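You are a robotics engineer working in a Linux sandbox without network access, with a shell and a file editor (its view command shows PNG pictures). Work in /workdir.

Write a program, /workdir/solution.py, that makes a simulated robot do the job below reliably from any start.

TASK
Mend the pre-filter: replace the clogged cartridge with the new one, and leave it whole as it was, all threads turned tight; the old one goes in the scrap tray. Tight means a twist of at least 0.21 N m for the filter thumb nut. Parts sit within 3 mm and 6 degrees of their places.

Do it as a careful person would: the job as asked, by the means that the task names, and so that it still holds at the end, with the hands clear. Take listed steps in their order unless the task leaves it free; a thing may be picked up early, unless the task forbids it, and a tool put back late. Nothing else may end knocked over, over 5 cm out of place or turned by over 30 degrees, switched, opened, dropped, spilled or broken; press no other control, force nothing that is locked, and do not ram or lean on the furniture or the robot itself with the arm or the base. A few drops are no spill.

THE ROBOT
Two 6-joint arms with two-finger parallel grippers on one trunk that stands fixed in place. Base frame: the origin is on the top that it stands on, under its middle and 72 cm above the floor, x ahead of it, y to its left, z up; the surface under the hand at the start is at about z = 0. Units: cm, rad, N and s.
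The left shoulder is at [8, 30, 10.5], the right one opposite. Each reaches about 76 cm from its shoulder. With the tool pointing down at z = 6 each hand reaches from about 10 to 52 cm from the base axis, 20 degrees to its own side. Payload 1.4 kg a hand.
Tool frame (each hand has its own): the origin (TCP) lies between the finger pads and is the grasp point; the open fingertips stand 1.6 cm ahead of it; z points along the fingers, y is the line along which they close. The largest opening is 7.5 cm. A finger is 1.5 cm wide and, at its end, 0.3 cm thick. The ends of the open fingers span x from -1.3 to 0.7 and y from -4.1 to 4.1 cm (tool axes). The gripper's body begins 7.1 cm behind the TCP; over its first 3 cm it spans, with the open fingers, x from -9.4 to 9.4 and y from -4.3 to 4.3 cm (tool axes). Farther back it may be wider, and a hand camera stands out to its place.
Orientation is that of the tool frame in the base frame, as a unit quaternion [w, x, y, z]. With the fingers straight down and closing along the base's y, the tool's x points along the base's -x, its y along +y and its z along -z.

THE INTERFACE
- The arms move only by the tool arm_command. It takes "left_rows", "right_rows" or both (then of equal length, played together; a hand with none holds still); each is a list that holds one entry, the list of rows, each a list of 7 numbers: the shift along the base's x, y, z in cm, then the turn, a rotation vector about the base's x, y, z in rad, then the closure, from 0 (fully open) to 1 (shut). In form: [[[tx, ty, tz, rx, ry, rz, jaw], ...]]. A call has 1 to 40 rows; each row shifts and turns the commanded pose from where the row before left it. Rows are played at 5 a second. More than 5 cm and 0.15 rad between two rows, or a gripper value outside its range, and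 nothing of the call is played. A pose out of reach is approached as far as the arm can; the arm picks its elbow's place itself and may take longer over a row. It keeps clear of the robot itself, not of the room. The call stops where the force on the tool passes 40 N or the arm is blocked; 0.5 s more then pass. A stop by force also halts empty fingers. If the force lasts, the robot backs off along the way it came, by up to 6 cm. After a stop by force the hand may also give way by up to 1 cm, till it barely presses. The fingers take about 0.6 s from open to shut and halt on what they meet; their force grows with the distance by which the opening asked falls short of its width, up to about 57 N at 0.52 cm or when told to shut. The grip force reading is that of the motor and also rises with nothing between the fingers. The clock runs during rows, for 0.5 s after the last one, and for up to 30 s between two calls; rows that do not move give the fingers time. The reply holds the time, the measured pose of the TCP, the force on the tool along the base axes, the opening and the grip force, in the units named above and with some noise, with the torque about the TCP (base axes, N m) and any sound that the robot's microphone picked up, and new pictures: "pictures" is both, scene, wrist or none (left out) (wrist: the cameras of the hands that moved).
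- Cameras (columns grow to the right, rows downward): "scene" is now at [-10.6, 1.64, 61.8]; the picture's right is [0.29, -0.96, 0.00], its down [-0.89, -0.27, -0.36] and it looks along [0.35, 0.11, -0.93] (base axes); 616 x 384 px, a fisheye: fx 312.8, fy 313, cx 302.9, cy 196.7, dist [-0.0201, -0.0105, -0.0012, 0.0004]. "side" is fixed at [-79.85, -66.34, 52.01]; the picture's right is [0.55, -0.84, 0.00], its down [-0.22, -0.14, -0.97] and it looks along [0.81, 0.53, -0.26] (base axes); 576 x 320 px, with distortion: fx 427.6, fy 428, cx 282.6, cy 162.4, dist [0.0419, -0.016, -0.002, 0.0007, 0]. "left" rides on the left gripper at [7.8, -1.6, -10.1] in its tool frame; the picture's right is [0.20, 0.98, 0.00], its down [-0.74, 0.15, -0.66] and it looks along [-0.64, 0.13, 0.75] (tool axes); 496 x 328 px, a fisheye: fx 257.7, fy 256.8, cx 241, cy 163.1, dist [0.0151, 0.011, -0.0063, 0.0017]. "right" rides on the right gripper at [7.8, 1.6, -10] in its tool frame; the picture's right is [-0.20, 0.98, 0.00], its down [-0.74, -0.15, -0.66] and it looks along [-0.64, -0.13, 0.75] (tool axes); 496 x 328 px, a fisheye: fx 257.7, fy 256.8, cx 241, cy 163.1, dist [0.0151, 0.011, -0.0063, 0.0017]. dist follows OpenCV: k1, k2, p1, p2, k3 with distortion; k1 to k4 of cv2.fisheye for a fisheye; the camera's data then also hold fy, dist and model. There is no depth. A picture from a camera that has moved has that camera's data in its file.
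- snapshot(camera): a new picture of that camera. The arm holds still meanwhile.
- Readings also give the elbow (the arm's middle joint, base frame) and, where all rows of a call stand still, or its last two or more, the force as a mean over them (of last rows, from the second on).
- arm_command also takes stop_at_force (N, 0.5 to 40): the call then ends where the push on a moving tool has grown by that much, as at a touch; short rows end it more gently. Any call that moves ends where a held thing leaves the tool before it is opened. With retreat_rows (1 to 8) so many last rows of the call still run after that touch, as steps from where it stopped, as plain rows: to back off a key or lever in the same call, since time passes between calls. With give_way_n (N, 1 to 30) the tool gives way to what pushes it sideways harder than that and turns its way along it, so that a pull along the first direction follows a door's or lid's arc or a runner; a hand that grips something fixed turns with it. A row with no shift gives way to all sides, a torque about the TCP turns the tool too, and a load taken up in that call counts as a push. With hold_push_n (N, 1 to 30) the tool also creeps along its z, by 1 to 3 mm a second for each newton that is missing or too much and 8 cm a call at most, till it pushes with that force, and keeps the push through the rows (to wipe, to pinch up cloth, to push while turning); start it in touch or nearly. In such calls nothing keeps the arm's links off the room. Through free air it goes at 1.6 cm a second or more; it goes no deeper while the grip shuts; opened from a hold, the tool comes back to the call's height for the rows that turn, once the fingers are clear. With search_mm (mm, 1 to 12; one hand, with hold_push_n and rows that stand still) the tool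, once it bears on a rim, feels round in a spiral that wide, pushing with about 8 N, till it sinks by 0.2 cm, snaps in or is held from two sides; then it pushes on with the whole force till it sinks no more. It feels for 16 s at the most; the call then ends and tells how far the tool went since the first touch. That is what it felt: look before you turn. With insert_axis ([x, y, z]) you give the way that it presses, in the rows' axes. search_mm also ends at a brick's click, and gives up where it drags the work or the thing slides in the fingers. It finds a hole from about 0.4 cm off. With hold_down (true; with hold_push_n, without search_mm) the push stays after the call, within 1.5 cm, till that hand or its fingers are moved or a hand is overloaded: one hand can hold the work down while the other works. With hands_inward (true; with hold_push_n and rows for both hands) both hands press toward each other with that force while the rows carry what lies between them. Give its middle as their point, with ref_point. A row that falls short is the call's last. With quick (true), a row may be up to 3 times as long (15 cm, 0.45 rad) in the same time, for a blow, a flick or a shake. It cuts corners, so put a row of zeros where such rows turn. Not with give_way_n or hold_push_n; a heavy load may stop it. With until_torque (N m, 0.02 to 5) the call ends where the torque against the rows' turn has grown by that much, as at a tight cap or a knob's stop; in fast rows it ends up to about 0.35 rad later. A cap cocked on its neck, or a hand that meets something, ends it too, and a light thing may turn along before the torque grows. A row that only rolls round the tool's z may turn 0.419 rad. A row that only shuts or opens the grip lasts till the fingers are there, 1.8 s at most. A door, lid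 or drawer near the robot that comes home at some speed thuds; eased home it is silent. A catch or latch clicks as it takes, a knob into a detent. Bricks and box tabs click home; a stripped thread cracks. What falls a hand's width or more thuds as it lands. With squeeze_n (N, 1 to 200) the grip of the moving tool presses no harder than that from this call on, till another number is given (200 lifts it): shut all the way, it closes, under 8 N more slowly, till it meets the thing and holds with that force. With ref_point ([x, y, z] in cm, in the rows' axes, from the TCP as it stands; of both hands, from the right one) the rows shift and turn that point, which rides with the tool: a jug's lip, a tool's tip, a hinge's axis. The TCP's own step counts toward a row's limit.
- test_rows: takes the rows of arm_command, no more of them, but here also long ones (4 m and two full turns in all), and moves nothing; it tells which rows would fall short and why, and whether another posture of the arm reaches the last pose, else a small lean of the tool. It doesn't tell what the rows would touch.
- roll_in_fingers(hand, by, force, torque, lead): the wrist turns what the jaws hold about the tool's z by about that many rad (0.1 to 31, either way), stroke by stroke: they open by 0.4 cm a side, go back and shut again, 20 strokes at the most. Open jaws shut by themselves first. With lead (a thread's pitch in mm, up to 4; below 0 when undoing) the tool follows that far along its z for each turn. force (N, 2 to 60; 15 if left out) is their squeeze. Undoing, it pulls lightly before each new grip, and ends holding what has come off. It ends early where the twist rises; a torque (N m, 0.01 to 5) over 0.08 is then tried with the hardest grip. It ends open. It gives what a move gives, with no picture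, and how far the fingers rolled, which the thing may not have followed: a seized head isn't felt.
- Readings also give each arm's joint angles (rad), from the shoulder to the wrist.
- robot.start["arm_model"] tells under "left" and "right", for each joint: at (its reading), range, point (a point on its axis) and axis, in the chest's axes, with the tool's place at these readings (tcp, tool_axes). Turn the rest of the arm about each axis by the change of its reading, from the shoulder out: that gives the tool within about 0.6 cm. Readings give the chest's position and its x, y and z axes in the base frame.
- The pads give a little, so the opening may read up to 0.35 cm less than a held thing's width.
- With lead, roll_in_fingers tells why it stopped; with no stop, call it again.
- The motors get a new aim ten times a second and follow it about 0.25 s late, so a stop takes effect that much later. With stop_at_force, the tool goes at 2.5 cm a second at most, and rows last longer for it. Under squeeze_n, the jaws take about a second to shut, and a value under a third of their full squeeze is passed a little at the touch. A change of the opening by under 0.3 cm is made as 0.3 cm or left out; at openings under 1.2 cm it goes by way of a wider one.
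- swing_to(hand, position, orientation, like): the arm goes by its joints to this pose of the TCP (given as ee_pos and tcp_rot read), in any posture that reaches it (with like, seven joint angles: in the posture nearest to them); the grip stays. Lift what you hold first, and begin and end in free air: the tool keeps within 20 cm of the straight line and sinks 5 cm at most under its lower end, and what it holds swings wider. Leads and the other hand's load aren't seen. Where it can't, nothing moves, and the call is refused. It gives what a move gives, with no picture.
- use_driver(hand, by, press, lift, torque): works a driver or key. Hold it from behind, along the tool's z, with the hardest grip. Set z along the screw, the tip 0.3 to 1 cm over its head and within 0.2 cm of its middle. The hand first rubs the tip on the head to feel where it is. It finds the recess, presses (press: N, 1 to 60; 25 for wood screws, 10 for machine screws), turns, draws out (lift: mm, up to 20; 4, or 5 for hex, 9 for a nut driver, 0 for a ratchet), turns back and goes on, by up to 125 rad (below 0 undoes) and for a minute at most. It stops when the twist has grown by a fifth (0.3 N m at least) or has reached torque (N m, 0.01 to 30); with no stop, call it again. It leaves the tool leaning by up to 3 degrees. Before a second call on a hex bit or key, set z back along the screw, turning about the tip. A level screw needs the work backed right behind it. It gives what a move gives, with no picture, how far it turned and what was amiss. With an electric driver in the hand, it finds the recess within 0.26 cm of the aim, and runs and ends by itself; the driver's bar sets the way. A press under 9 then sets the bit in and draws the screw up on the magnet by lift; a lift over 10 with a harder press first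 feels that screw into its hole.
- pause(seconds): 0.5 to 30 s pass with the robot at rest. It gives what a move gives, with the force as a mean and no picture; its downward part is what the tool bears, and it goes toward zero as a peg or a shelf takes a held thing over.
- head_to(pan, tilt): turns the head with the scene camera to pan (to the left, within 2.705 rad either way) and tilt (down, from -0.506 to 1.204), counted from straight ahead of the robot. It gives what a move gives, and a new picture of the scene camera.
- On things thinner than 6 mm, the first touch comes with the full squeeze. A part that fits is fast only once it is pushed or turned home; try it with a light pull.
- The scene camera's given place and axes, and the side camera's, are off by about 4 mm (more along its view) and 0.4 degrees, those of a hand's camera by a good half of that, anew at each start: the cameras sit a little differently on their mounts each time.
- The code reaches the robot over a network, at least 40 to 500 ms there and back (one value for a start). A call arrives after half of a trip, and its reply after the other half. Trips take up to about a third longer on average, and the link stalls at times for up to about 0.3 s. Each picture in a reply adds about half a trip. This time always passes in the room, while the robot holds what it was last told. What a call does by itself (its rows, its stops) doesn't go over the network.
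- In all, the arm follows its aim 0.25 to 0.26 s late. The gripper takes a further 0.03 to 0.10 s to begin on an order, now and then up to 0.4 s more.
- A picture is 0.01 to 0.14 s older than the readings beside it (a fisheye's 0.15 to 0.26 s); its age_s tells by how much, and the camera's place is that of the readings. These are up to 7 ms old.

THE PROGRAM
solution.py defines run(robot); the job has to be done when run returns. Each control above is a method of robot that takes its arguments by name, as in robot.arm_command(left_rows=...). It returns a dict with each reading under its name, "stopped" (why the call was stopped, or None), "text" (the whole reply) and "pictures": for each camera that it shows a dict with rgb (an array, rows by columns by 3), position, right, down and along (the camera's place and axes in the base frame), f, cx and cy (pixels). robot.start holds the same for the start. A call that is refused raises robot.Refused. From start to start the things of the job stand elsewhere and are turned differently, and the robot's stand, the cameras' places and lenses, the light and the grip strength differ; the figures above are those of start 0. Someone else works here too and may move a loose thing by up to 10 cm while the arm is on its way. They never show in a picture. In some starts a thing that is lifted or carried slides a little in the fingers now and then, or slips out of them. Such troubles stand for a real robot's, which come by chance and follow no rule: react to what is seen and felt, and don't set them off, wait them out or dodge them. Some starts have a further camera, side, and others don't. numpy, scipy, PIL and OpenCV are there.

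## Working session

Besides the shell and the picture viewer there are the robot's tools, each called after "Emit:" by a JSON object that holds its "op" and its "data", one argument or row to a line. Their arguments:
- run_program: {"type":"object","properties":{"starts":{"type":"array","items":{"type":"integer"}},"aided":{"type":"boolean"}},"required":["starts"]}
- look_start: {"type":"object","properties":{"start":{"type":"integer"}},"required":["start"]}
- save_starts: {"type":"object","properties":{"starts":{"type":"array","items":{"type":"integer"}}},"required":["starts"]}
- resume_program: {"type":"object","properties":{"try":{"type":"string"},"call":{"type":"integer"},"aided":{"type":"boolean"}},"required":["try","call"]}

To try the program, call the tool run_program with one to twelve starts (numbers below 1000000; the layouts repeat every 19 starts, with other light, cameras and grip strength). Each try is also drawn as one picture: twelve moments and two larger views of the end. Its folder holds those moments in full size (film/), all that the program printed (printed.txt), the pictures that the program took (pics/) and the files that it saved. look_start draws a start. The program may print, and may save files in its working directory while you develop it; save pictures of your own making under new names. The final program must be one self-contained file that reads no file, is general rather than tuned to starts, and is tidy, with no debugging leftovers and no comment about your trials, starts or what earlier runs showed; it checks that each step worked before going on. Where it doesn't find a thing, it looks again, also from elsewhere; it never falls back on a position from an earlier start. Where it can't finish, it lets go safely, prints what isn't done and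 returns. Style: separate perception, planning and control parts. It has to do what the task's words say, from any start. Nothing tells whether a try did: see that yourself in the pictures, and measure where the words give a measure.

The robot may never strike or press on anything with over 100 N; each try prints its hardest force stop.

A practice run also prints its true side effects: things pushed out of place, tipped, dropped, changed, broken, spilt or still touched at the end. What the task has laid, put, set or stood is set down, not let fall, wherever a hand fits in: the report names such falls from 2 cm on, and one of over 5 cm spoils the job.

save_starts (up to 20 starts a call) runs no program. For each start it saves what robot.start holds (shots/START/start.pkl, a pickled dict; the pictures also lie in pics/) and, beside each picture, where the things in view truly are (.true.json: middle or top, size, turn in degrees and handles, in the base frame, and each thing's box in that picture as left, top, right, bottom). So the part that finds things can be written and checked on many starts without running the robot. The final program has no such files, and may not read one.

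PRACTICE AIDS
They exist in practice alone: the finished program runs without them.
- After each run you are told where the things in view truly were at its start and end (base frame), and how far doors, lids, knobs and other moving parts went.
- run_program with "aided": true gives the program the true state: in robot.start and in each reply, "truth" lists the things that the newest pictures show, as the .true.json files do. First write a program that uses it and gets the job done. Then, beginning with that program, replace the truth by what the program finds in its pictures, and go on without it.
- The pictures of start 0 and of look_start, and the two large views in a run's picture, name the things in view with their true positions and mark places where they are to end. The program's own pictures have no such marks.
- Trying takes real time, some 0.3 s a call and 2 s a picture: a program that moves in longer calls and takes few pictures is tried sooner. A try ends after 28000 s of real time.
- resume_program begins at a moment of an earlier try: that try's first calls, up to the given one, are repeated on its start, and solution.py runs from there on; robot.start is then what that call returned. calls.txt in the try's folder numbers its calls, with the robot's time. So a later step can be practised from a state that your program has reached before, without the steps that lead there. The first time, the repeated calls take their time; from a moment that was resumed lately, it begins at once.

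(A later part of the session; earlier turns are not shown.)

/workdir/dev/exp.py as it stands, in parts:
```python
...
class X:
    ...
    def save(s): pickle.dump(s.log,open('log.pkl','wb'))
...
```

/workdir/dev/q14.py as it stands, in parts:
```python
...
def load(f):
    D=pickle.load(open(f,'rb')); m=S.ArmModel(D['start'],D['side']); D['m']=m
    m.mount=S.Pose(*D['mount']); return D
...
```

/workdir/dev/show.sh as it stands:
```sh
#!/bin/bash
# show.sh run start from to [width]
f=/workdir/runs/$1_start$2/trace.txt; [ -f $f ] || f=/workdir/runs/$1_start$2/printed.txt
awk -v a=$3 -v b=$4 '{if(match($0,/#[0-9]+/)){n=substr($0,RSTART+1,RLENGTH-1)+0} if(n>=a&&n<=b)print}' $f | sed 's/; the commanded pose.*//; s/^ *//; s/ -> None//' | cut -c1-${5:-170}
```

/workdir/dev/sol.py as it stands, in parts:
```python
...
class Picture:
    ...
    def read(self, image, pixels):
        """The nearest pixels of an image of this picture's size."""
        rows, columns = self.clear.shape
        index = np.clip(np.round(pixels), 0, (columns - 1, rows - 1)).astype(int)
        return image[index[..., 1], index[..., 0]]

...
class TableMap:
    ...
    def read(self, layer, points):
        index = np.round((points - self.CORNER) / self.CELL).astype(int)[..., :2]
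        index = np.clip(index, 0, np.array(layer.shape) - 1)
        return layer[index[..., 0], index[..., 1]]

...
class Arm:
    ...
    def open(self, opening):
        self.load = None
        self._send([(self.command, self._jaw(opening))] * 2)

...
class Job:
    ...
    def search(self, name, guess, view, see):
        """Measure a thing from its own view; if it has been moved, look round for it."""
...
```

Emit:
{"op": "run_program", "data": {
  "starts": [43,45,48,51,52,53,54,55,56,57,58,59]
}}

```text
start 43: the program ran to its end; ended at 1190 s after 634 calls; force stops 0; side effects: none; picture: runs/024_start43/film.png
truly, at the start (base frame, cm): water filter base middle [11.4, 2.6, 6.6], turned -101.0 degrees; new cartridge middle [18.2, 23.5, 3.5], turned -88.0 degrees; cartridge seal middle [11.4, 2.6, 9.6], turned -101.0 degrees; filter barrel middle [11.4, 2.6, 6.6], turned -101.0 degrees; filter cover middle [11.4, 2.6, 10.3], turned -101.0 degrees; filter thumb nut middle [11.4, 2.6, 11.7], turned -101.0 degrees; rod cap middle [11.4, 2.6, 13.3], turned -101.0 degrees; clogged cartridge middle [11.4, 2.6, 6.0], turned -101.0 degrees; scrap tray top [20.9, -18.6, 0.4], turned -89.0 degrees; scrap tray middle [20.9, -18.6, 1.3], turned -89.0 degrees; blue cartridge tray middle [18.2, 23.5, 1.1], turned -88.0 degrees; water filter leaflet middle [47.1, 3.0, 13.3], turned -99.0 degrees; flat batteries drawer middle [67.7, 18.8, 30.4], slid to 0.0 (shut 0.0, open 9.0); spare pegs drawer middle [67.7, 9.6, 30.4], slid to 0.0 (shut 0.0, open 9.0); coat buttons drawer middle [67.7, 18.8, 37.0], slid to 0.0 (shut 0.0, open 9.0); odds and ends drawer middle [67.7, -8.8, 30.4], slid to 0.0 (shut 0.0, open 9.0)
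truly, at the end (base frame, cm): water filter base middle [11.4, 2.6, 6.6], turned -101.0 degrees; new cartridge middle [11.4, 2.7, 6.0], turned 165.0 degrees; cartridge seal middle [11.4, 2.6, 9.6], turned -110.0 degrees; filter barrel middle [11.4, 2.6, 6.6], turned -98.0 degrees; filter cover middle [11.4, 2.6, 10.3], turned -105.0 degrees; filter thumb nut middle [11.4, 2.6, 11.7], turned -60.0 degrees; rod cap middle [11.4, 2.6, 13.3], turned -124.0 degrees; clogged cartridge middle [20.4, -17.4, 3.4], turned -96.0 degrees; scrap tray top [20.9, -18.6, 0.4], turned -89.0 degrees; blue cartridge tray middle [18.2, 23.6, 1.1], turned -88.0 degrees; scrap tray middle [20.9, -18.6, 1.3], turned -89.0 degrees
truly, parts that move: flat batteries drawer slides from 0 (shut) to 90 (open) mm: 0 at the start, 0 to 0 on the way, 0 at the end; spare pegs drawer slides from 0 (shut) to 90 (open) mm: 0 at the start, 0 to 0 on the way, 0 at the end; coat buttons drawer slides from 0 (shut) to 90 (open) mm: 0 at the start, 0 to 0 on the way, 0 at the end; odds and ends drawer slides from 0 (shut) to 90 (open) mm: 0 at the start, 0 to 0 on the way, 0 at the end; spare batteries drawer slides from 0 (shut) to 90 (open) mm: 0 at the start, 0 to 0 on the way, 0 at the end; rubber bands drawer slides from 0 (shut) to 90 (open) mm: 0 at the start, 0 to 0 on the way, 0 at the end
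!! #376 t=703.3 TROUBLE the barrel does not go onto the rod
The filter is whole and tight, with the new cartridge in it.

start 45: the program ran to its end; ended at 2360 s after 1611 calls; force stops 0; side effects: none; picture: runs/024_start45/film.png
truly, at the start (base frame, cm): water filter base middle [18.2, -4.3, 6.6], turned -136.0 degrees; new cartridge middle [16.5, 19.3, 3.5], turned -82.0 degrees; filter barrel middle [18.2, -4.3, 6.6], turned -136.0 degrees; filter cover middle [18.2, -4.3, 10.3], turned -136.0 degrees; filter thumb nut middle [18.2, -4.3, 11.7], turned -136.0 degrees; rod cap middle [18.2, -4.3, 13.3], turned -136.0 degrees; clogged cartridge middle [18.2, -4.3, 6.0], turned -136.0 degrees; scrap tray top [21.7, -24.3, 0.4], turned -85.0 degrees; scrap tray middle [21.7, -24.3, 1.3], turned -85.0 degrees; water filter leaflet middle [42.1, -5.6, 13.3], turned -94.0 degrees; blue cartridge tray middle [16.5, 19.3, 1.1], turned -82.0 degrees; rechargeable battery middle [64.2, 15.5, 31.5], turned 90.0 degrees; flat batteries drawer middle [67.7, 13.8, 30.4], slid to 0.0 (shut 0.0, open 9.0); coat buttons drawer middle [67.7, 13.8, 37.0], slid to 0.0 (shut 0.0, open 9.0); spare pegs drawer middle [67.7, 4.6, 30.4], slid to 0.0 (shut 0.0, open 9.0); odds and ends drawer middle [67.7, -13.8, 30.4], slid to 0.0 (shut 0.0, open 9.0)
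truly, at the end (base frame, cm): water filter base middle [18.8, -4.7, 6.6], turned -95.0 degrees; new cartridge middle [18.8, -4.7, 6.0], turned -53.0 degrees; filter barrel middle [18.9, -4.7, 6.6], turned -75.0 degrees; filter cover middle [18.9, -4.7, 10.9], turned 51.0 degrees; filter thumb nut middle [18.8, -4.7, 11.7], turned 135.0 degrees; rod cap middle [18.8, -4.7, 13.3], turned -130.0 degrees; clogged cartridge middle [20.6, -26.2, 3.4], turned -118.0 degrees; scrap tray top [21.7, -24.3, 0.4], turned -85.0 degrees; scrap tray middle [21.7, -24.3, 1.3], turned -85.0 degrees; blue cartridge tray middle [16.5, 19.3, 1.1], turned -82.0 degrees
truly, parts that move: flat batteries drawer slides from 0 (shut) to 90 (open) mm: 0 at the start, 0 to 0 on the way, 0 at the end; coat buttons drawer slides from 0 (shut) to 90 (open) mm: 0 at the start, 0 to 0 on the way, 0 at the end; spare pegs drawer slides from 0 (shut) to 90 (open) mm: 0 at the start, 0 to 0 on the way, 0 at the end; odds and ends drawer slides from 0 (shut) to 90 (open) mm: 0 at the start, 0 to 0 on the way, 0 at the end
!! #350 t=647.5 TROUBLE the part slipped out of the fingers
The filter is whole and tight, with the new cartridge in it.

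start 48: the program ran to its end; ended at 1178 s after 616 calls; force stops 0; side effects: none; picture: runs/024_start48/film.png
truly, at the start (base frame, cm): water filter base middle [15.0, 17.7, 6.6], turned -21.0 degrees; new cartridge middle [17.8, 44.0, 3.5], turned -71.0 degrees; filter barrel middle [15.0, 17.7, 6.6], turned -21.0 degrees; filter cover middle [15.0, 17.7, 10.3], turned -21.0 degrees; filter thumb nut middle [15.0, 17.7, 11.7], turned -21.0 degrees; rod cap middle [15.0, 17.7, 13.3], turned -21.0 degrees; clogged cartridge middle [15.0, 17.7, 6.0], turned -21.0 degrees; scrap tray top [20.5, 0.0, 0.4], turned -90.0 degrees; water filter leaflet middle [41.8, 23.3, 13.3], turned -81.0 degrees; blue cartridge tray middle [17.8, 44.0, 1.1], turned -71.0 degrees; scrap tray middle [20.5, 0.0, 1.3], turned -90.0 degrees; white linen tray middle [49.5, -14.0, -18.2], turned -90.0 degrees; massager frame middle [22.5, -14.0, -16.2], turned -90.0 degrees; spare pegs drawer middle [67.7, 29.6, 30.4], slid to 0.0 (shut 0.0, open 9.0); rubber bands drawer middle [67.7, 20.4, 30.4], slid to 0.0 (shut 0.0, open 9.0); flat batteries drawer middle [67.7, 38.8, 30.4], slid to 0.0 (shut 0.0, open 9.0)
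truly, at the end (base frame, cm): water filter base middle [15.0, 17.7, 6.6], turned -21.0 degrees; new cartridge middle [15.1, 17.7, 6.0], turned 166.0 degrees; filter barrel middle [15.1, 17.8, 6.6], turned -24.0 degrees; filter cover middle [15.1, 17.7, 10.3], turned -26.0 degrees; filter thumb nut middle [15.0, 17.7, 11.7], turned -122.0 degrees; rod cap middle [15.0, 17.7, 13.3], turned -22.0 degrees; clogged cartridge middle [19.5, 1.4, 3.4], turned -58.0 degrees; scrap tray top [20.5, 0.0, 0.4], turned -90.0 degrees; blue cartridge tray middle [17.8, 44.0, 1.1], turned -71.0 degrees; water filter leaflet middle [41.8, 23.3, 13.3], turned -81.0 degrees
truly, parts that move: spare pegs drawer slides from 0 (shut) to 90 (open) mm: 0 at the start, 0 to 0 on the way, 0 at the end; rubber bands drawer slides from 0 (shut) to 90 (open) mm: 0 at the start, 0 to 0 on the way, 0 at the end; flat batteries drawer slides from 0 (shut) to 90 (open) mm: 0 at the start, 0 to 0 on the way, 0 at the end; tap washers drawer slides from 0 (shut) to 90 (open) mm: 0 at the start, 0 to 0 on the way, 0 at the end
The filter is whole and tight, with the new cartridge in it.

start 51: the program ran to its end; ended at 968 s after 545 calls; force stops 0; side effects: none; picture: runs/024_start51/film.png
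truly, at the start (base frame, cm): water filter base middle [16.0, 5.7, 6.6], turned -77.0 degrees; new cartridge middle [18.8, 24.6, 3.5], turned -93.0 degrees; filter barrel middle [16.0, 5.7, 6.6], turned -77.0 degrees; filter cover middle [16.0, 5.7, 10.3], turned -77.0 degrees; filter thumb nut middle [16.0, 5.7, 11.7], turned -77.0 degrees; rod cap middle [16.0, 5.7, 13.3], turned -77.0 degrees; clogged cartridge middle [16.0, 5.7, 6.0], turned -77.0 degrees; scrap tray top [20.5, -20.0, 0.4], turned -90.0 degrees; blue cartridge tray middle [18.8, 24.6, 1.1], turned -93.0 degrees; scrap tray middle [20.5, -20.0, 1.3], turned -90.0 degrees; water filter leaflet middle [44.1, -0.7, 13.3], turned -78.0 degrees; white linen tray middle [49.5, -34.0, -18.2], turned -90.0 degrees; flat batteries drawer middle [67.7, 18.8, 30.4], slid to 0.0 (shut 0.0, open 9.0); spare pegs drawer middle [67.7, 9.6, 30.4], slid to 0.0 (shut 0.0, open 9.0); coat buttons drawer middle [67.7, 18.8, 37.0], slid to 0.0 (shut 0.0, open 9.0); odds and ends drawer middle [67.7, -8.8, 30.4], slid to 0.0 (shut 0.0, open 9.0)
truly, at the end (base frame, cm): water filter base middle [16.0, 5.7, 6.6], turned -77.0 degrees; new cartridge middle [16.0, 5.7, 6.0], turned 153.0 degrees; filter barrel middle [16.0, 5.7, 6.6], turned -79.0 degrees; filter cover middle [15.9, 5.7, 10.3], turned -80.0 degrees; filter thumb nut middle [16.0, 5.7, 11.7], turned -30.0 degrees; rod cap middle [16.0, 5.7, 13.3], turned -78.0 degrees; clogged cartridge middle [19.6, -18.7, 3.4], turned -85.0 degrees; scrap tray top [20.5, -20.0, 0.4], turned -90.0 degrees; blue cartridge tray middle [18.8, 24.6, 1.1], turned -93.0 degrees; scrap tray middle [20.5, -20.0, 1.3], turned -90.0 degrees
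truly, parts that move: flat batteries drawer slides from 0 (shut) to 90 (open) mm: 0 at the start, 0 to 0 on the way, 0 at the end; spare pegs drawer slides from 0 (shut) to 90 (open) mm: 0 at the start, 0 to 0 on the way, 0 at the end; coat buttons drawer slides from 0 (shut) to 90 (open) mm: 0 at the start, 0 to 0 on the way, 0 at the end; odds and ends drawer slides from 0 (shut) to 90 (open) mm: 0 at the start, 0 to 0 on the way, 0 at the end; spare batteries drawer slides from 0 (shut) to 90 (open) mm: 0 at the start, 0 to 0 on the way, 0 at the end; rubber bands drawer slides from 0 (shut) to 90 (open) mm: 0 at the start, 0 to 0 on the way, 0 at the end
The filter is whole and tight, with the new cartridge in it.

start 52: the program ran to its end; ended at 862 s after 493 calls; force stops 0; side effects: none; picture: runs/024_start52/film.png
truly, at the start (base frame, cm): water filter base middle [13.1, 10.6, 6.6], turned -21.0 degrees; new cartridge middle [14.7, 40.3, 3.5], turned -88.0 degrees; filter barrel middle [13.1, 10.6, 6.6], turned -21.0 degrees; filter cover middle [13.1, 10.6, 10.3], turned -21.0 degrees; filter thumb nut middle [13.1, 10.6, 11.7], turned -21.0 degrees; rod cap middle [13.1, 10.6, 13.3], turned -21.0 degrees; clogged cartridge middle [13.1, 10.6, 6.0], turned -21.0 degrees; scrap tray top [15.5, -10.0, 0.4], turned -90.0 degrees; blue cartridge tray middle [14.7, 40.3, 1.1], turned -88.0 degrees; water filter leaflet middle [42.8, 8.7, 13.3], turned -80.0 degrees; scrap tray middle [15.5, -10.0, 1.3], turned -90.0 degrees; flat batteries drawer middle [62.7, 28.8, 30.4], slid to 0.0 (shut 0.0, open 9.0); spare pegs drawer middle [62.7, 19.6, 30.4], slid to 0.0 (shut 0.0, open 9.0); coat buttons drawer middle [62.7, 28.8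, 37.0], slid to 0.0 (shut 0.0, open 9.0); tap washers drawer middle [62.7, 19.6, 37.0], slid to 0.0 (shut 0.0, open 9.0); rubber bands drawer middle [62.7, 10.4, 30.4], slid to 0.0 (shut 0.0, open 9.0)
truly, at the end (base frame, cm): water filter base middle [13.1, 10.6, 6.6], turned -21.0 degrees; new cartridge middle [13.1, 10.7, 6.0], turned 86.0 degrees; filter barrel middle [13.1, 10.6, 6.6], turned -24.0 degrees; filter cover middle [13.1, 10.7, 10.3], turned -18.0 degrees; filter thumb nut middle [13.1, 10.6, 11.7], turned 44.0 degrees; rod cap middle [13.1, 10.6, 13.3], turned -20.0 degrees; clogged cartridge middle [14.9, -8.9, 3.4], turned -28.0 degrees; scrap tray top [15.5, -10.0, 0.4], turned -90.0 degrees; blue cartridge tray middle [14.7, 40.3, 1.1], turned -88.0 degrees; scrap tray middle [15.5, -10.0, 1.3], turned -90.0 degrees
truly, parts that move: flat batteries drawer slides from 0 (shut) to 90 (open) mm: 0 at the start, 0 to 0 on the way, 0 at the end; spare pegs drawer slides from 0 (shut) to 90 (open) mm: 0 at the start, 0 to 0 on the way, 0 at the end; coat buttons drawer slides from 0 (shut) to 90 (open) mm: 0 at the start, 0 to 0 on the way, 0 at the end; tap washers drawer slides from 0 (shut) to 90 (open) mm: 0 at the start, 0 to 0 on the way, 0 at the end; rubber bands drawer slides from 0 (shut) to 90 (open) mm: 0 at the start, 0 to 0 on the way, 0 at the end; odds and ends drawer slides from 0 (shut) to 90 (open) mm: 0 at the start, 0 to 0 on the way, 0 at the end
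The filter is whole and tight, with the new cartridge in it.

start 53: the program ran to its end; ended at 971 s after 526 calls; force stops 0; side effects: none; picture: runs/024_start53/film.png
truly, at the start (base frame, cm): water filter base middle [17.0, -8.5, 6.6], turned -74.0 degrees; new cartridge middle [20.5, 25.0, 3.5], turned -90.0 degrees; cartridge seal middle [17.0, -8.5, 9.6], turned -74.0 degrees; filter barrel middle [17.0, -8.5, 6.6], turned -74.0 degrees; filter cover middle [17.0, -8.5, 10.3], turned -74.0 degrees; filter thumb nut middle [17.0, -8.5, 11.7], turned -74.0 degrees; rod cap middle [17.0, -8.5, 13.3], turned -74.0 degrees; clogged cartridge middle [17.0, -8.5, 6.0], turned -74.0 degrees; scrap tray top [21.9, -24.4, 0.4], turned -87.0 degrees; scrap tray middle [21.9, -24.4, 1.3], turned -87.0 degrees; blue cartridge tray middle [20.5, 25.0, 1.1], turned -90.0 degrees; water filter leaflet middle [44.8, -5.1, 13.3], turned -91.0 degrees; flat batteries drawer middle [67.7, 13.8, 30.4], slid to 0.0 (shut 0.0, open 9.0); coat buttons drawer middle [67.7, 13.8, 37.0], slid to 0.0 (shut 0.0, open 9.0); spare pegs drawer middle [67.7, 4.6, 30.4], slid to 0.0 (shut 0.0, open 9.0); odds and ends drawer middle [67.7, -13.8, 30.4], slid to 0.0 (shut 0.0, open 9.0)
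truly, at the end (base frame, cm): water filter base middle [17.0, -8.5, 6.6], turned -74.0 degrees; new cartridge middle [17.1, -8.4, 6.0], turned -101.0 degrees; cartridge seal middle [17.0, -8.5, 9.6], turned -74.0 degrees; filter barrel middle [17.0, -8.5, 6.6], turned -77.0 degrees; filter cover middle [17.1, -8.5, 10.3], turned -105.0 degrees; filter thumb nut middle [17.0, -8.5, 11.7], turned -24.0 degrees; rod cap middle [17.0, -8.5, 13.3], turned -74.0 degrees; clogged cartridge middle [20.6, -25.0, 3.4], turned -50.0 degrees; scrap tray top [21.9, -24.4, 0.4], turned -87.0 degrees; blue cartridge tray middle [20.5, 25.0, 1.1], turned -90.0 degrees; scrap tray middle [21.9, -24.4, 1.3], turned -87.0 degrees
truly, parts that move: flat batteries drawer slides from 0 (shut) to 90 (open) mm: 0 at the start, 0 to 0 on the way, 0 at the end; coat buttons drawer slides from 0 (shut) to 90 (open) mm: 0 at the start, 0 to 0 on the way, 0 at the end; spare pegs drawer slides from 0 (shut) to 90 (open) mm: 0 at the start, 0 to 0 on the way, 0 at the end; odds and ends drawer slides from 0 (shut) to 90 (open) mm: 0 at the start, 0 to 0 on the way, 0 at the end
The filter is whole and tight, with the new cartridge in it.

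start 54: the program ran to its end; ended at 992 s after 567 calls; force stops 0; side effects: none; picture: runs/024_start54/film.png
truly, at the start (base frame, cm): water filter base middle [17.3, 2.4, 6.6], turned -62.0 degrees; new cartridge middle [19.7, 25.1, 3.5], turned -93.0 degrees; cartridge seal middle [17.3, 2.4, 9.6], turned -62.0 degrees; filter barrel middle [17.3, 2.4, 6.6], turned -62.0 degrees; filter cover middle [17.3, 2.4, 10.3], turned -62.0 degrees; filter thumb nut middle [17.3, 2.4, 11.7], turned -62.0 degrees; rod cap middle [17.3, 2.4, 13.3], turned -62.0 degrees; clogged cartridge middle [17.3, 2.4, 6.0], turned -62.0 degrees; scrap tray top [23.2, -24.4, 0.4], turned -86.0 degrees; scrap tray middle [23.2, -24.4, 1.3], turned -86.0 degrees; blue cartridge tray middle [19.7, 25.1, 1.1], turned -93.0 degrees; water filter leaflet middle [46.1, -3.3, 13.3], turned -78.0 degrees; odds and ends drawer middle [67.7, -13.8, 30.4], slid to 0.0 (shut 0.0, open 9.0); flat batteries drawer middle [67.7, 13.8, 30.4], slid to 0.0 (shut 0.0, open 9.0); spare batteries drawer middle [67.7, -13.8, 37.0], slid to 0.0 (shut 0.0, open 9.0); coat buttons drawer middle [67.7, 13.8, 37.0], slid to 0.0 (shut 0.0, open 9.0)
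truly, at the end (base frame, cm): water filter base middle [17.3, 2.4, 6.6], turned -62.0 degrees; new cartridge middle [17.3, 2.3, 6.0], turned 151.0 degrees; cartridge seal middle [17.3, 2.4, 9.6], turned -61.0 degrees; filter barrel middle [17.3, 2.4, 6.6], turned -62.0 degrees; filter cover middle [17.3, 2.4, 10.3], turned -95.0 degrees; filter thumb nut middle [17.3, 2.4, 11.7], turned -13.0 degrees; rod cap middle [17.3, 2.4, 13.3], turned -54.0 degrees; clogged cartridge middle [22.5, -23.5, 3.4], turned -61.0 degrees; scrap tray top [23.2, -24.4, 0.4], turned -86.0 degrees; blue cartridge tray middle [19.7, 25.1, 1.1], turned -93.0 degrees; scrap tray middle [23.2, -24.4, 1.3], turned -86.0 degrees
truly, parts that move: odds and ends drawer slides from 0 (shut) to 90 (open) mm: 0 at the start, 0 to 0 on the way, 0 at the end; flat batteries drawer slides from 0 (shut) to 90 (open) mm: 0 at the start, 0 to 0 on the way, 0 at the end; spare batteries drawer slides from 0 (shut) to 90 (open) mm: 0 at the start, 0 to 0 on the way, 0 at the end; coat buttons drawer slides from 0 (shut) to 90 (open) mm: 0 at the start, 0 to 0 on the way, 0 at the end; rubber bands drawer slides from 0 (shut) to 90 (open) mm: 0 at the start, 0 to 0 on the way, 0 at the end
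!! #347 t=600.3 TROUBLE the part slipped out of the fingers
The filter is whole and tight, with the new cartridge in it.

start 55: the program ran to its end; ended at 1133 s after 532 calls; force stops 0; side effects: none; picture: runs/024_start55/film.png
truly, at the start (base frame, cm): water filter base middle [18.7, 2.7, 6.6], turned -75.0 degrees; new cartridge middle [20.5, 30.0, 3.5], turned -90.0 degrees; cartridge seal middle [18.7, 2.7, 9.6], turned -75.0 degrees; filter barrel middle [18.7, 2.7, 6.6], turned -75.0 degrees; filter cover middle [18.7, 2.7, 10.3], turned -75.0 degrees; filter thumb nut middle [18.7, 2.7, 11.7], turned -75.0 degrees; rod cap middle [18.7, 2.7, 13.3], turned -75.0 degrees; clogged cartridge middle [18.7, 2.7, 6.0], turned -75.0 degrees; scrap tray top [20.5, -20.0, 0.4], turned -90.0 degrees; blue cartridge tray middle [20.5, 30.0, 1.1], turned -90.0 degrees; scrap tray middle [20.5, -20.0, 1.3], turned -90.0 degrees; water filter leaflet middle [44.6, 1.2, 13.3], turned -94.0 degrees; flat batteries drawer middle [67.7, 18.8, 30.4], slid to 0.0 (shut 0.0, open 9.0); odds and ends drawer middle [67.7, -8.8, 30.4], slid to 0.0 (shut 0.0, open 9.0); spare pegs drawer middle [67.7, 9.6, 30.4], slid to 0.0 (shut 0.0, open 9.0); coat buttons drawer middle [67.7, 18.8, 37.0], slid to 0.0 (shut 0.0, open 9.0)
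truly, at the end (base frame, cm): water filter base middle [18.7, 2.7, 6.6], turned -75.0 degrees; new cartridge middle [18.7, 2.6, 6.0], turned 137.0 degrees; cartridge seal middle [18.7, 2.6, 9.6], turned -77.0 degrees; filter barrel middle [18.7, 2.6, 6.6], turned -82.0 degrees; filter cover middle [18.6, 2.6, 10.3], turned -115.0 degrees; filter thumb nut middle [18.7, 2.7, 11.7], turned -18.0 degrees; rod cap middle [18.7, 2.7, 13.3], turned -76.0 degrees; clogged cartridge middle [19.8, -19.3, 3.4], turned -85.0 degrees; scrap tray top [20.5, -20.0, 0.4], turned -90.0 degrees; blue cartridge tray middle [20.4, 30.0, 1.1], turned -90.0 degrees; scrap tray middle [20.5, -20.0, 1.3], turned -90.0 degrees
truly, parts that move: flat batteries drawer slides from 0 (shut) to 90 (open) mm: 0 at the start, 0 to 0 on the way, 0 at the end; odds and ends drawer slides from 0 (shut) to 90 (open) mm: 0 at the start, 0 to 0 on the way, 0 at the end; spare pegs drawer slides from 0 (shut) to 90 (open) mm: 0 at the start, 0 to 0 on the way, 0 at the end; coat buttons drawer slides from 0 (shut) to 90 (open) mm: 0 at the start, 0 to 0 on the way, 0 at the end; spare batteries drawer slides from 0 (shut) to 90 (open) mm: 0 at the start, 0 to 0 on the way, 0 at the end; rubber bands drawer slides from 0 (shut) to 90 (open) mm: 0 at the start, 0 to 0 on the way, 0 at the end
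The filter is whole and tight, with the new cartridge in it.

start 56: the program ran to its end; ended at 1069 s after 526 calls; force stops 0; side effects: none; picture: runs/024_start56/film.png
truly, at the start (base frame, cm): water filter base middle [13.2, 10.5, 6.6], turned -106.0 degrees; new cartridge middle [20.5, 30.0, 3.5], turned -90.0 degrees; cartridge seal middle [13.2, 10.5, 9.6], turned -106.0 degrees; filter barrel middle [13.2, 10.5, 6.6], turned -106.0 degrees; filter cover middle [13.2, 10.5, 10.3], turned -106.0 degrees; filter thumb nut middle [13.2, 10.5, 11.7], turned -106.0 degrees; rod cap middle [13.2, 10.5, 13.3], turned -106.0 degrees; clogged cartridge middle [13.2, 10.5, 6.0], turned -106.0 degrees; scrap tray top [25.5, -21.6, 0.4], turned -88.0 degrees; scrap tray middle [25.5, -21.6, 1.3], turned -88.0 degrees; blue cartridge tray middle [20.5, 30.0, 1.1], turned -90.0 degrees; water filter leaflet middle [46.9, -1.1, 13.3], turned -87.0 degrees; flat batteries drawer middle [67.7, 18.8, 30.4], slid to 0.0 (shut 0.0, open 9.0); spare pegs drawer middle [67.7, 9.6, 30.4], slid to 0.0 (shut 0.0, open 9.0); odds and ends drawer middle [67.7, -8.8, 30.4], slid to 0.0 (shut 0.0, open 9.0); coat buttons drawer middle [67.7, 18.8, 37.0], slid to 0.0 (shut 0.0, open 9.0)
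truly, at the end (base frame, cm): water filter base middle [13.2, 10.5, 6.6], turned -107.0 degrees; new cartridge middle [13.2, 10.4, 6.0], turned 131.0 degrees; cartridge seal middle [13.2, 10.5, 9.6], turned -93.0 degrees; filter barrel middle [13.2, 10.5, 6.6], turned -109.0 degrees; filter cover middle [13.2, 10.5, 10.3], turned -111.0 degrees; filter thumb nut middle [13.2, 10.5, 11.7], turned -47.0 degrees; rod cap middle [13.2, 10.5, 13.3], turned -106.0 degrees; clogged cartridge middle [24.7, -20.4, 3.4], turned -101.0 degrees; scrap tray top [25.5, -21.6, 0.4], turned -88.0 degrees; blue cartridge tray middle [20.5, 30.0, 1.1], turned -90.0 degrees; scrap tray middle [25.5, -21.6, 1.3], turned -88.0 degrees
truly, parts that move: flat batteries drawer slides from 0 (shut) to 90 (open) mm: 0 at the start, 0 to 0 on the way, 0 at the end; spare pegs drawer slides from 0 (shut) to 90 (open) mm: 0 at the start, 0 to 0 on the way, 0 at the end; odds and ends drawer slides from 0 (shut) to 90 (open) mm: 0 at the start, 0 to 0 on the way, 0 at the end; coat buttons drawer slides from 0 (shut) to 90 (open) mm: 0 at the start, 0 to 0 on the way, 0 at the end; spare batteries drawer slides from 0 (shut) to 90 (open) mm: 0 at the start, 0 to 0 on the way, 0 at the end; rubber bands drawer slides from 0 (shut) to 90 (open) mm: 0 at the start, 0 to 0 on the way, 0 at the end
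The filter is whole and tight, with the new cartridge in it.

start 57: the program ran to its end; ended at 899 s after 497 calls; force stops 0; side effects: none; picture: runs/024_start57/film.png
truly, at the start (base frame, cm): water filter base middle [14.1, 8.5, 6.6], turned -145.0 degrees; new cartridge middle [19.8, 23.6, 3.5], turned -91.0 degrees; filter barrel middle [14.1, 8.5, 6.6], turned -145.0 degrees; filter cover middle [14.1, 8.5, 10.3], turned -145.0 degrees; filter thumb nut middle [14.1, 8.5, 11.7], turned -145.0 degrees; rod cap middle [14.1, 8.5, 13.3], turned -145.0 degrees; clogged cartridge middle [14.1, 8.5, 6.0], turned -145.0 degrees; scrap tray top [22.9, -19.2, 0.4], turned -92.0 degrees; scrap tray middle [22.9, -19.2, 1.3], turned -92.0 degrees; blue cartridge tray middle [19.8, 23.6, 1.1], turned -91.0 degrees; water filter leaflet middle [45.7, -0.5, 13.3], turned -99.0 degrees; flat batteries drawer middle [67.7, 18.8, 30.4], slid to 0.0 (shut 0.0, open 9.0); spare pegs drawer middle [67.7, 9.6, 30.4], slid to 0.0 (shut 0.0, open 9.0); odds and ends drawer middle [67.7, -8.8, 30.4], slid to 0.0 (shut 0.0, open 9.0); coat buttons drawer middle [67.7, 18.8, 37.0], slid to 0.0 (shut 0.0, open 9.0); rechargeable battery middle [66.3, -10.5, 38.1], turned 90.0 degrees
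truly, at the end (base frame, cm): water filter base middle [14.1, 8.5, 6.6], turned -145.0 degrees; new cartridge middle [14.2, 8.5, 6.0], turned 155.0 degrees; filter barrel middle [14.1, 8.5, 6.6], turned -146.0 degrees; filter cover middle [14.1, 8.5, 10.3], turned -148.0 degrees; filter thumb nut middle [14.1, 8.5, 11.7], turned -77.0 degrees; rod cap middle [14.1, 8.5, 13.3], turned -145.0 degrees; clogged cartridge middle [22.2, -18.3, 3.4], turned -147.0 degrees; scrap tray top [22.9, -19.2, 0.4], turned -92.0 degrees; blue cartridge tray middle [19.7, 23.6, 1.1], turned -91.0 degrees; scrap tray middle [22.9, -19.2, 1.3], turned -92.0 degrees
truly, parts that move: flat batteries drawer slides from 0 (shut) to 90 (open) mm: 0 at the start, 0 to 0 on the way, 0 at the end; spare pegs drawer slides from 0 (shut) to 90 (open) mm: 0 at the start, 0 to 0 on the way, 0 at the end; odds and ends drawer slides from 0 (shut) to 90 (open) mm: 0 at the start, 0 to 0 on the way, 0 at the end; coat buttons drawer slides from 0 (shut) to 90 (open) mm: 0 at the start, 0 to 0 on the way, 0 at the end; spare batteries drawer slides from 0 (shut) to 90 (open) mm: 0 at the start, 0 to 0 on the way, 0 at the end
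The filter is whole and tight, with the new cartridge in it.

start 58: the program ran to its end; ended at 919 s after 511 calls; force stops 0; side effects: none; picture: runs/024_start58/film.png
truly, at the start (base frame, cm): water filter base middle [19.3, -18.1, 6.6], turned -123.0 degrees; new cartridge middle [18.0, 4.0, 3.5], turned -109.0 degrees; filter barrel middle [19.3, -18.1, 6.6], turned -123.0 degrees; filter cover middle [19.3, -18.1, 10.3], turned -123.0 degrees; filter thumb nut middle [19.3, -18.1, 11.7], turned -123.0 degrees; rod cap middle [19.3, -18.1, 13.3], turned -123.0 degrees; clogged cartridge middle [19.3, -18.1, 6.0], turned -123.0 degrees; scrap tray top [20.5, -40.0, 0.4], turned -90.0 degrees; water filter leaflet middle [41.0, -20.2, 13.3], turned -93.0 degrees; scrap tray middle [20.5, -40.0, 1.3], turned -90.0 degrees; lantern base middle [21.5, -27.0, -17.8], turned -90.0 degrees; blue cartridge tray middle [18.0, 4.0, 1.1], turned -109.0 degrees; massager frame middle [22.5, -54.0, -16.2], turned -90.0 degrees; odds and ends drawer middle [67.7, -28.8, 30.4], slid to 0.0 (shut 0.0, open 9.0); rubber bands drawer middle [67.7, -19.6, 30.4], slid to 0.0 (shut 0.0, open 9.0); rechargeable battery middle [66.3, -30.5, 38.1], turned 90.0 degrees
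truly, at the end (base frame, cm): water filter base middle [19.3, -18.1, 6.6], turned -123.0 degrees; new cartridge middle [19.4, -18.0, 6.0], turned -164.0 degrees; filter barrel middle [19.3, -18.1, 6.6], turned -178.0 degrees; filter cover middle [19.3, -18.1, 10.3], turned -128.0 degrees; filter thumb nut middle [19.3, -18.1, 11.7], turned -63.0 degrees; rod cap middle [19.3, -18.1, 13.3], turned -124.0 degrees; clogged cartridge middle [19.3, -39.2, 3.4], turned -152.0 degrees; scrap tray top [20.5, -40.0, 0.4], turned -90.0 degrees; scrap tray middle [20.5, -40.0, 1.3], turned -90.0 degrees; massager frame middle [22.5, -54.0, -16.2], turned -90.0 degrees; water filter leaflet middle [41.0, -20.2, 13.3], turned -93.0 degrees
truly, parts that move: odds and ends drawer slides from 0 (shut) to 90 (open) mm: 0 at the start, 0 to 0 on the way, 0 at the end; rubber bands drawer slides from 0 (shut) to 90 (open) mm: 0 at the start, 0 to 0 on the way, 0 at the end; spare batteries drawer slides from 0 (shut) to 90 (open) mm: 0 at the start, 0 to 0 on the way, 0 at the end
The filter is whole and tight, with the new cartridge in it.

start 59: the program ran to its end; ended at 930 s after 520 calls; force stops 0; side effects: none; picture: runs/024_start59/film.png
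truly, at the start (base frame, cm): water filter base middle [17.2, 9.6, 6.6], turned -61.0 degrees; new cartridge middle [20.5, 30.0, 3.5], turned -90.0 degrees; filter barrel middle [17.2, 9.6, 6.6], turned -61.0 degrees; filter cover middle [17.2, 9.6, 10.3], turned -61.0 degrees; filter thumb nut middle [17.2, 9.6, 11.7], turned -61.0 degrees; rod cap middle [17.2, 9.6, 13.3], turned -61.0 degrees; clogged cartridge middle [17.2, 9.6, 6.0], turned -61.0 degrees; scrap tray top [20.5, -20.0, 0.4], turned -90.0 degrees; blue cartridge tray middle [20.5, 30.0, 1.1], turned -90.0 degrees; scrap tray middle [20.5, -20.0, 1.3], turned -90.0 degrees; water filter leaflet middle [47.5, 0.4, 13.3], turned -85.0 degrees; white linen tray middle [49.5, -34.0, -18.2], turned -90.0 degrees; flat batteries drawer middle [67.7, 18.8, 30.4], slid to 0.0 (shut 0.0, open 9.0); spare pegs drawer middle [67.7, 9.6, 30.4], slid to 0.0 (shut 0.0, open 9.0); odds and ends drawer middle [67.7, -8.8, 30.4], slid to 0.0 (shut 0.0, open 9.0); coat buttons drawer middle [67.7, 18.8, 37.0], slid to 0.0 (shut 0.0, open 9.0)
truly, at the end (base frame, cm): water filter base middle [17.3, 9.6, 6.6], turned -61.0 degrees; new cartridge middle [17.2, 9.6, 6.0], turned 140.0 degrees; filter barrel middle [17.2, 9.7, 6.6], turned -62.0 degrees; filter cover middle [17.2, 9.6, 10.3], turned -65.0 degrees; filter thumb nut middle [17.3, 9.6, 11.7], turned -7.0 degrees; rod cap middle [17.3, 9.6, 13.3], turned -60.0 degrees; clogged cartridge middle [20.0, -18.6, 3.4], turned -73.0 degrees; scrap tray top [20.5, -20.0, 0.4], turned -90.0 degrees; blue cartridge tray middle [20.5, 30.0, 1.1], turned -90.0 degrees; scrap tray middle [20.5, -20.0, 1.3], turned -90.0 degrees
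truly, parts that move: flat batteries drawer slides from 0 (shut) to 90 (open) mm: 0 at the start, 0 to 0 on the way, 0 at the end; spare pegs drawer slides from 0 (shut) to 90 (open) mm: 0 at the start, 0 to 0 on the way, 0 at the end; odds and ends drawer slides from 0 (shut) to 90 (open) mm: 0 at the start, 0 to 0 on the way, 0 at the end; coat buttons drawer slides from 0 (shut) to 90 (open) mm: 0 at the start, 0 to 0 on the way, 0 at the end; spare batteries drawer slides from 0 (shut) to 90 (open) mm: 0 at the start, 0 to 0 on the way, 0 at the end; rubber bands drawer slides from 0 (shut) to 90 (open) mm: 0 at the start, 0 to 0 on the way, 0 at the end
The filter is whole and tight, with the new cartridge in it.
```

```bash
cd /workdir; dev/show.sh 024 45 325 440 170 | grep -v test_rows | head -90
```

```text
#329 t=605.3 feel [18.4  -4.22 19.85] 9.70 1.00 -> False moved [ -0.86  -0.02 -97.78] F [1.1, 0.7, 2.1] w 5.34
#330 peck level 6.2 off [-1.1  -0.29] drift [-0.82 -0.23] F [1.7, -0.6, 1.3] w 5.34
#330 t=607.4 trim [18.4  -4.22 10.15] err [-0.14 -0.84 -0.81] F 1.3 bias [ 0.28 -1.14 -6.54 -1.03 -1.82 -2.35]
#331 peck level 5.6 off [0.6 3.4] drift [-0.01 -0.  ] F [1.3, 0.2, 16.0] w 5.34
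#333 peck level -7.0 off [-0.    0.05] drift [ 0.17 -0.03] F [0.3, 0.1, 3.7] w 5.34
#334 t=616.0 feel [18.4  -4.21  9.31] 0.30 1.20 -> False moved [ 0.04  0.23 -0.06] F [0.2, 0.5, 7.0] w 5.34
#334 t=616.0 slide_down  rest -2.1 off [-0.1   0.12]
#337 t=619.5 release  ['new', 'sea', 'bar'] [ 20.71 -26.14   0.  ]
== #338 t=619.5 mount cover
#341 fit r2.5 d [ 0.   -0.1  -0.07] s0.92 n71
#341 t=630.5 locate_part cover [  9.9  -52.72  -0.03]
grip cover pitch 0.10 turn 0.80 from [  9.9  -52.72  -0.03] to [18.49 -4.03  9.6 ]
#345 t=637.5 settle [  9.8  -52.65   2.37] 0.12 err [0.82 0.34 0.5 ]
#346 t=639.3 shut 30.00 w 5.5
#347 t=641.7 pick cover ([18.49 -4.03  9.6 ] 4.30) [ 0.21 -0.01  2.37] w 5.5
#349 t=646.7 arm_command stopped in row 14 (right hand): the held thing left the tool
!! #350 t=647.5 TROUBLE the part slipped out of the fingers
== #351 t=647.5 recover 
#352 t=649.8 recover  ['new', 'sea', 'bar'] {'cap': array([ 30.36, -36.03,   0.07]), 'thu': array([ 26.76, -45.53,   0.09]), 'clo': array([ 20.71, -26.14,   0.  ]), 'cov'
== #353 t=649.8 mount cover
#355 fit r2.5 d [-2.63 -1.34 -0.43] s0.90 n69
#355 t=654.5 locate_part cover [ 15.58 -48.65  -0.43]
grip cover pitch 0.10 turn 0.00 from [ 15.58 -48.65  -0.43] to [18.49 -4.03  9.6 ]
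#359 t=659.2 settle [ 15.52 -48.54   1.97] 0.12 err [-0.17  0.83 -0.13]
#360 t=661.0 shut 30.00 w 5.56
#361 t=663.3 pick cover ([18.49 -4.03  9.6 ] 4.30) [ 0.05 -0.    2.32] w 5.56
#364 fit r2.5 d [ 0.   -0.01 -0.05] s0.87 n94
#364 t=671.8 locate_filter  [18.47 -4.    0.  ] true None
#367 t=675.6 feel [18.39 -4.15 16.21] 0.74 1.00 -> False moved [-0.04 -0.57 -7.71] F [2.3, 2.5, 1.0] w 5.44
#368 peck level 7.1 off [ 0.77 -0.79] drift [ 0.75 -0.83] F [1.7, 2.9, 1.4] w 5.44
#368 t=677.7 trim [18.39 -4.15 15.47] err [1.07 0.32 0.1 ] F 1.4 bias [-0.73 -5.84 -0.71 -1.24 -0.81 -1.68]
#369 peck level 1.2 off [0.65 3.09] drift [-0.07 -0.39] F [2.2, 1.6, 8.4] w 5.44
held fit d [ 2.21 -0.27  0.26] turn [-0.25 -2.11 -0.  ] s0.75 n92
#371 t=683.1 measure_grasp 0.03 [-0.16 -0.03  2.43] w 5.44
#372 peck level -7.3 off [-0.65  0.39] drift [-0.64 -0.02] F [2.2, 3.5, 2.0] w 5.44
#375 t=689.8 feel [18.29 -4.24 14.18] 2.66 1.20 -> True moved [ -0.42  -0.76 -20.71] F [1.9, 3.2, 5.5] w 5.44
#375 t=689.8 slide_down  rest 0.9 off [-0.63 -0.33]
#378 t=693.3 release  ['new', 'sea', 'bar', 'cov'] [ 20.71 -26.14   0.  ]
== #379 t=693.3 mount thumb nut
#381 fit r2.5 d [ 0.04 -0.04  0.04] s0.85 n35
#381 t=701.9 locate_part thumb nut [ 26.8  -45.57   0.13]
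grip thumb nut pitch 0.10 turn 0.00 from [ 26.8  -45.57   0.13] to [18.45 -4.01 11.7 ]
#387 t=708.2 settle [ 26.71 -45.5    1.98] 0.12 err [-0.86  0.41 -0.65]
#388 t=709.9 shut 30.00 w 2.9
#389 t=712.2 pick thumb nut ([18.45 -4.01 11.7 ] 2.20) [ 0.04 -0.    1.84] w 2.9
#392 fit r2.5 d [-0.02 -0.11  0.08] s0.88 n112
#392 t=720.6 locate_filter  [18.45 -4.05  0.  ] true None
#395 t=723.8 feel [18.38 -4.17 15.73] 0.10 1.00 -> False moved [-0.03  0.3  -0.79] F [2.5, 3.5, 0.7] w 2.9
#396 peck level 7.0 off [ 0.25 -0.3 ] drift [ 0.35 -0.32] F [2.4, 3.0, 1.4] w 2.9
#396 t=725.8 trim [18.38 -4.17 15.63] err [0.44 0.18 0.05] F 1.4 bias [-1.11 -8.84  2.07 -4.6  -1.33 -2.1 ]
#397 peck level 0.0 off [-0.18  3.4 ] drift [-0.7  -0.04] F [2.6, 2.8, 6.2] w 2.9
held fit d [ 0.9  -0.2   0.08] turn [-0.05 -0.59 -0.  ] s0.82 n46
#399 t=731.0 measure_grasp 0.03 [-0.05 -0.02  1.84] w 2.9
#400 peck level -6.4 off [0.34 0.08] drift [-0.41  0.06] F [2.7, 3.6, 0.0] w 2.9
#402 t=736.4 feel [18.36 -4.17 14.23] 1.20 1.20 -> False moved [-0.58 -1.04 -6.8 ] F [2.6, 2.3, 3.5] w 2.9
#402 t=736.4 slide_down  rest 0.2 off [-0.18 -0.24]
#405 t=740.0 release  ['new', 'sea', 'bar', 'cov', 'thu'] [ 20.71 -26.14   0.  ]
== #406 t=740.0 screw_down 
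#408 fit r2.5 d [-0.09 -0.01  0.03] s0.86 n146
#408 t=742.5 locate_filter  [18.43 -4.05  0.  ] true None
#413 t=747.8 settle [18.43 -4.05 13.55] 0.12 err [ 0.66  0.35 -0.04]
#415 t=747.8 reach_nut  -> (1.12 -0.63 2.87) 
#418 stroke t=756.3 [18.36 -4.06 13.45] w 2.92 T 0.09 undone 37.7
#421 stroke t=766.0 [18.37 -4.07 13.45] w 2.76 T 0.06 undone 34.2
#424 stroke t=775.5 [18.4  -4.09 13.36] w 2.92 T 0.05 undone 30.7
#427 stroke t=785.3 [18.39 -4.08 13.34] w 2.76 T 0.07 undone 27.2
#430 stroke t=794.7 [18.42 -4.09 13.24] w 2.92 T 0.03 undone 23.8
#433 stroke t=808.5 [18.45 -4.1  13.28] w 2.84 T 0.07 undone 20.3
#436 stroke t=817.5 [18.45 -4.11 13.25] w 2.88 T 0.05 undone 16.8
#439 stroke t=831.5 [18.39 -4.09 13.26] w 2.88 T 0.09 undone 13.3
```

View /workdir/runs/024_start45/film.png

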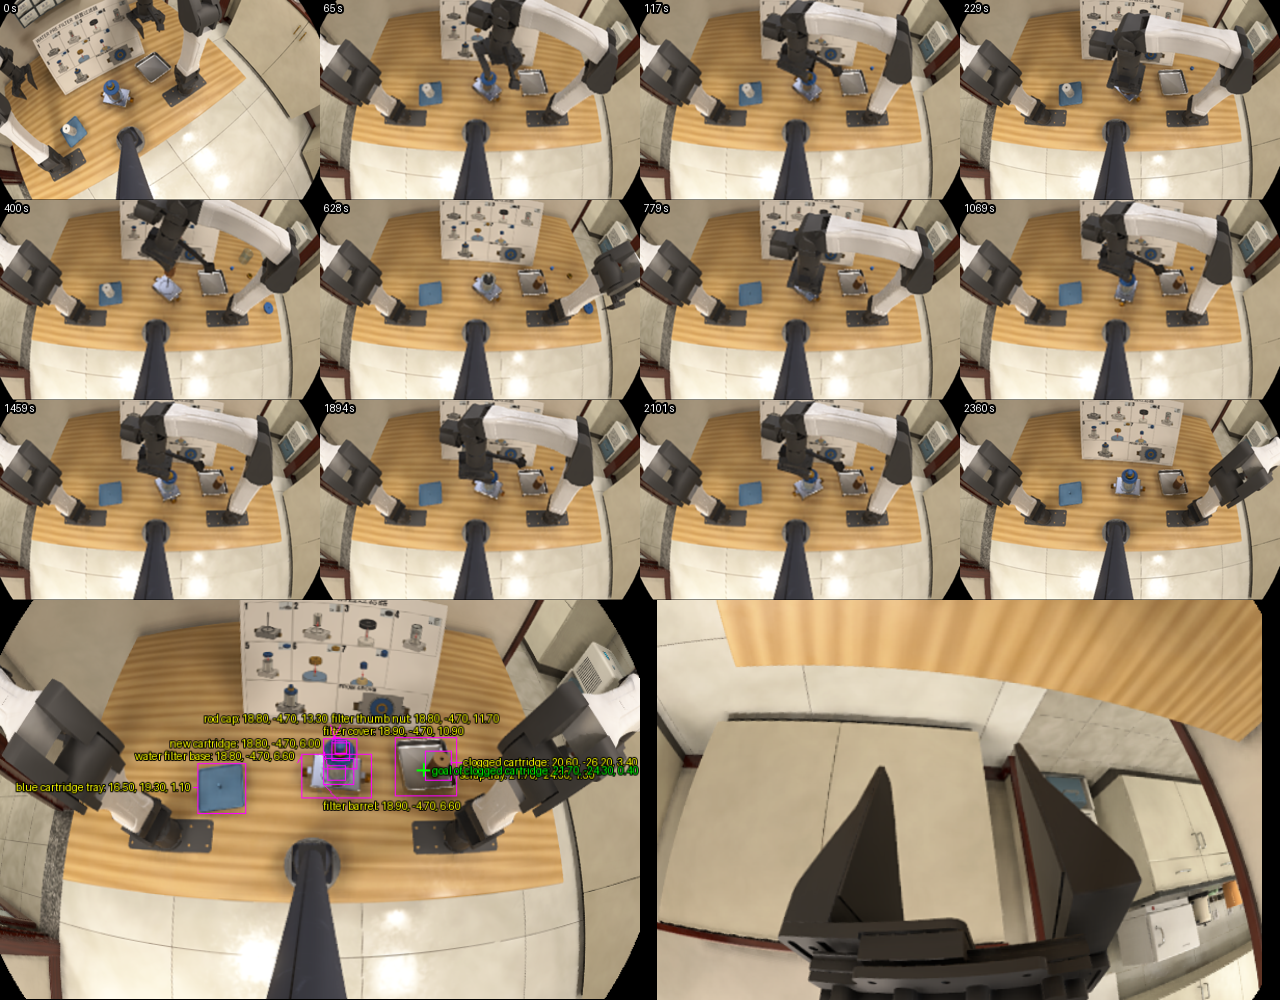

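```bash
cd /workdir; ls -l --time-style=full-iso runs/024_start*/log.pkl | awk '{print $7,$9}' | sort; python - <<'EOF'
import glob,re,pickle,numpy as np
from PIL import Image
for f in sorted(glob.glob('runs/0*_start*/calls.txt')):
    d=f[:-9]
    import os
    t=open(d+('trace.txt' if os.path.exists(d+'trace.txt') else 'printed.txt')).read().split('\n')
    for i,l in enumerate(t):
        if 'TROUBLE the part slipped' in l:
            pk=[x for x in t[:i] if re.search(r' (pick|shut) ',x)][-1]
            st=[x for x in t[:i] if x.startswith('== ') and 'recover' not in x][-1]
            nx=[x for x in t[i:] if 'locate_part' in x][:1]
            print(d[5:-1],'|',' '.join(st.split()[3:]),'|',' '.join(pk.split()[:3]),'|',' '.join(l.split()[1:3]),'|',[x.strip()[:60] for x in t[i-2:i] if 'left the tool' in x][:1],'|',' '.join(nx[0].split()[3:])[:50] if nx else None)
L=pickle.load(open('runs/024_start45/log.pkl','rb'))
ims=[L[i]['pictures']['right']['rgb'] for i in (341,355,371,392)]
Image.fromarray(np.vstack([np.hstack(ims[:2]),np.hstack(ims[2:])])).save('tmp/flip.png')
EOF
```

```text
10:40:36.050381307 runs/024_start52/log.pkl
10:41:16.234379502 runs/024_start57/log.pkl
10:42:23.502376481 runs/024_start58/log.pkl
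10:42:30.278376177 runs/024_start59/log.pkl
10:43:46.686372746 runs/024_start53/log.pkl
10:44:24.922371028 runs/024_start54/log.pkl
10:44:29.626370817 runs/024_start51/log.pkl
10:46:06.170366481 runs/024_start56/log.pkl
10:48:35.062359795 runs/024_start55/log.pkl
10:52:47.150348474 runs/024_start43/log.pkl
10:53:00.954347854 runs/024_start48/log.pkl
12:34:10.634690807 runs/024_start45/log.pkl
015_start20 | mount cover | #520 t=979.0 pick | #523 t=982.8 | ['#522 t=982.0 arm_command stopped in row 6 (right hand): the '] | None
016_start30 | stow thumb nut | #134 t=249.5 shut | #136 t=253.0 | ['#135 t=252.2 arm_command stopped in row 7 (left hand): the h'] | new cartridge -> None [20.54 19.53 0.64] vs truth(
016_start30 | mount cover | #375 t=616.7 pick | #378 t=620.5 | ['#377 t=619.6 arm_command stopped in row 5 (left hand): the h'] | cover -> None [29.37 43.76 0.13] vs truth(rel) [5.
016_start31 | mount thumb nut | #438 t=766.9 shut | #440 t=770.4 | ['#439 t=769.6 arm_command stopped in row 8 (left hand): the h'] | thumb nut -> None [26.78 43.68 0.05] vs truth(rel)
017_start20 | mount thumb nut | #378 t=692.3 shut | #380 t=695.2 | ['#379 t=694.3 arm_command stopped in row 7 (right hand): the '] | thumb nut -> None [ 10.91 -54.39 0. ] vs truth(rel
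017_start35 | mount thumb nut | #413 t=759.3 shut | #415 t=762.2 | ['#414 t=761.3 arm_command stopped in row 6 (left hand): the h'] | thumb nut -> None [30.36 35.96 0.01] vs truth(rel)
017_start35 | mount thumb nut | #426 t=778.7 pick | #429 t=782.6 | ['#428 t=781.7 arm_command stopped in row 5 (left hand): the h'] | thumb nut -> None [30.28 37.1 -0.02] vs truth(rel)
018_start42 | stow thumb nut | #122 t=244.6 pick | #125 t=248.9 | ['#124 t=248.0 arm_command stopped in row 9 (left hand): the h'] | new cartridge -> None [12.36 5.59 0.61]
024_start45 | mount cover | #347 t=641.7 pick | #350 t=647.5 | ['#349 t=646.7 arm_command stopped in row 14 (right hand): the'] | cover -> None [ 15.58 -48.65 -0.43]
024_start54 | mount cover | #344 t=596.2 pick | #347 t=600.3 | ['#346 t=599.5 arm_command stopped in row 6 (left hand): the h'] | cover -> None [25.51 44.88 -0.05]
```

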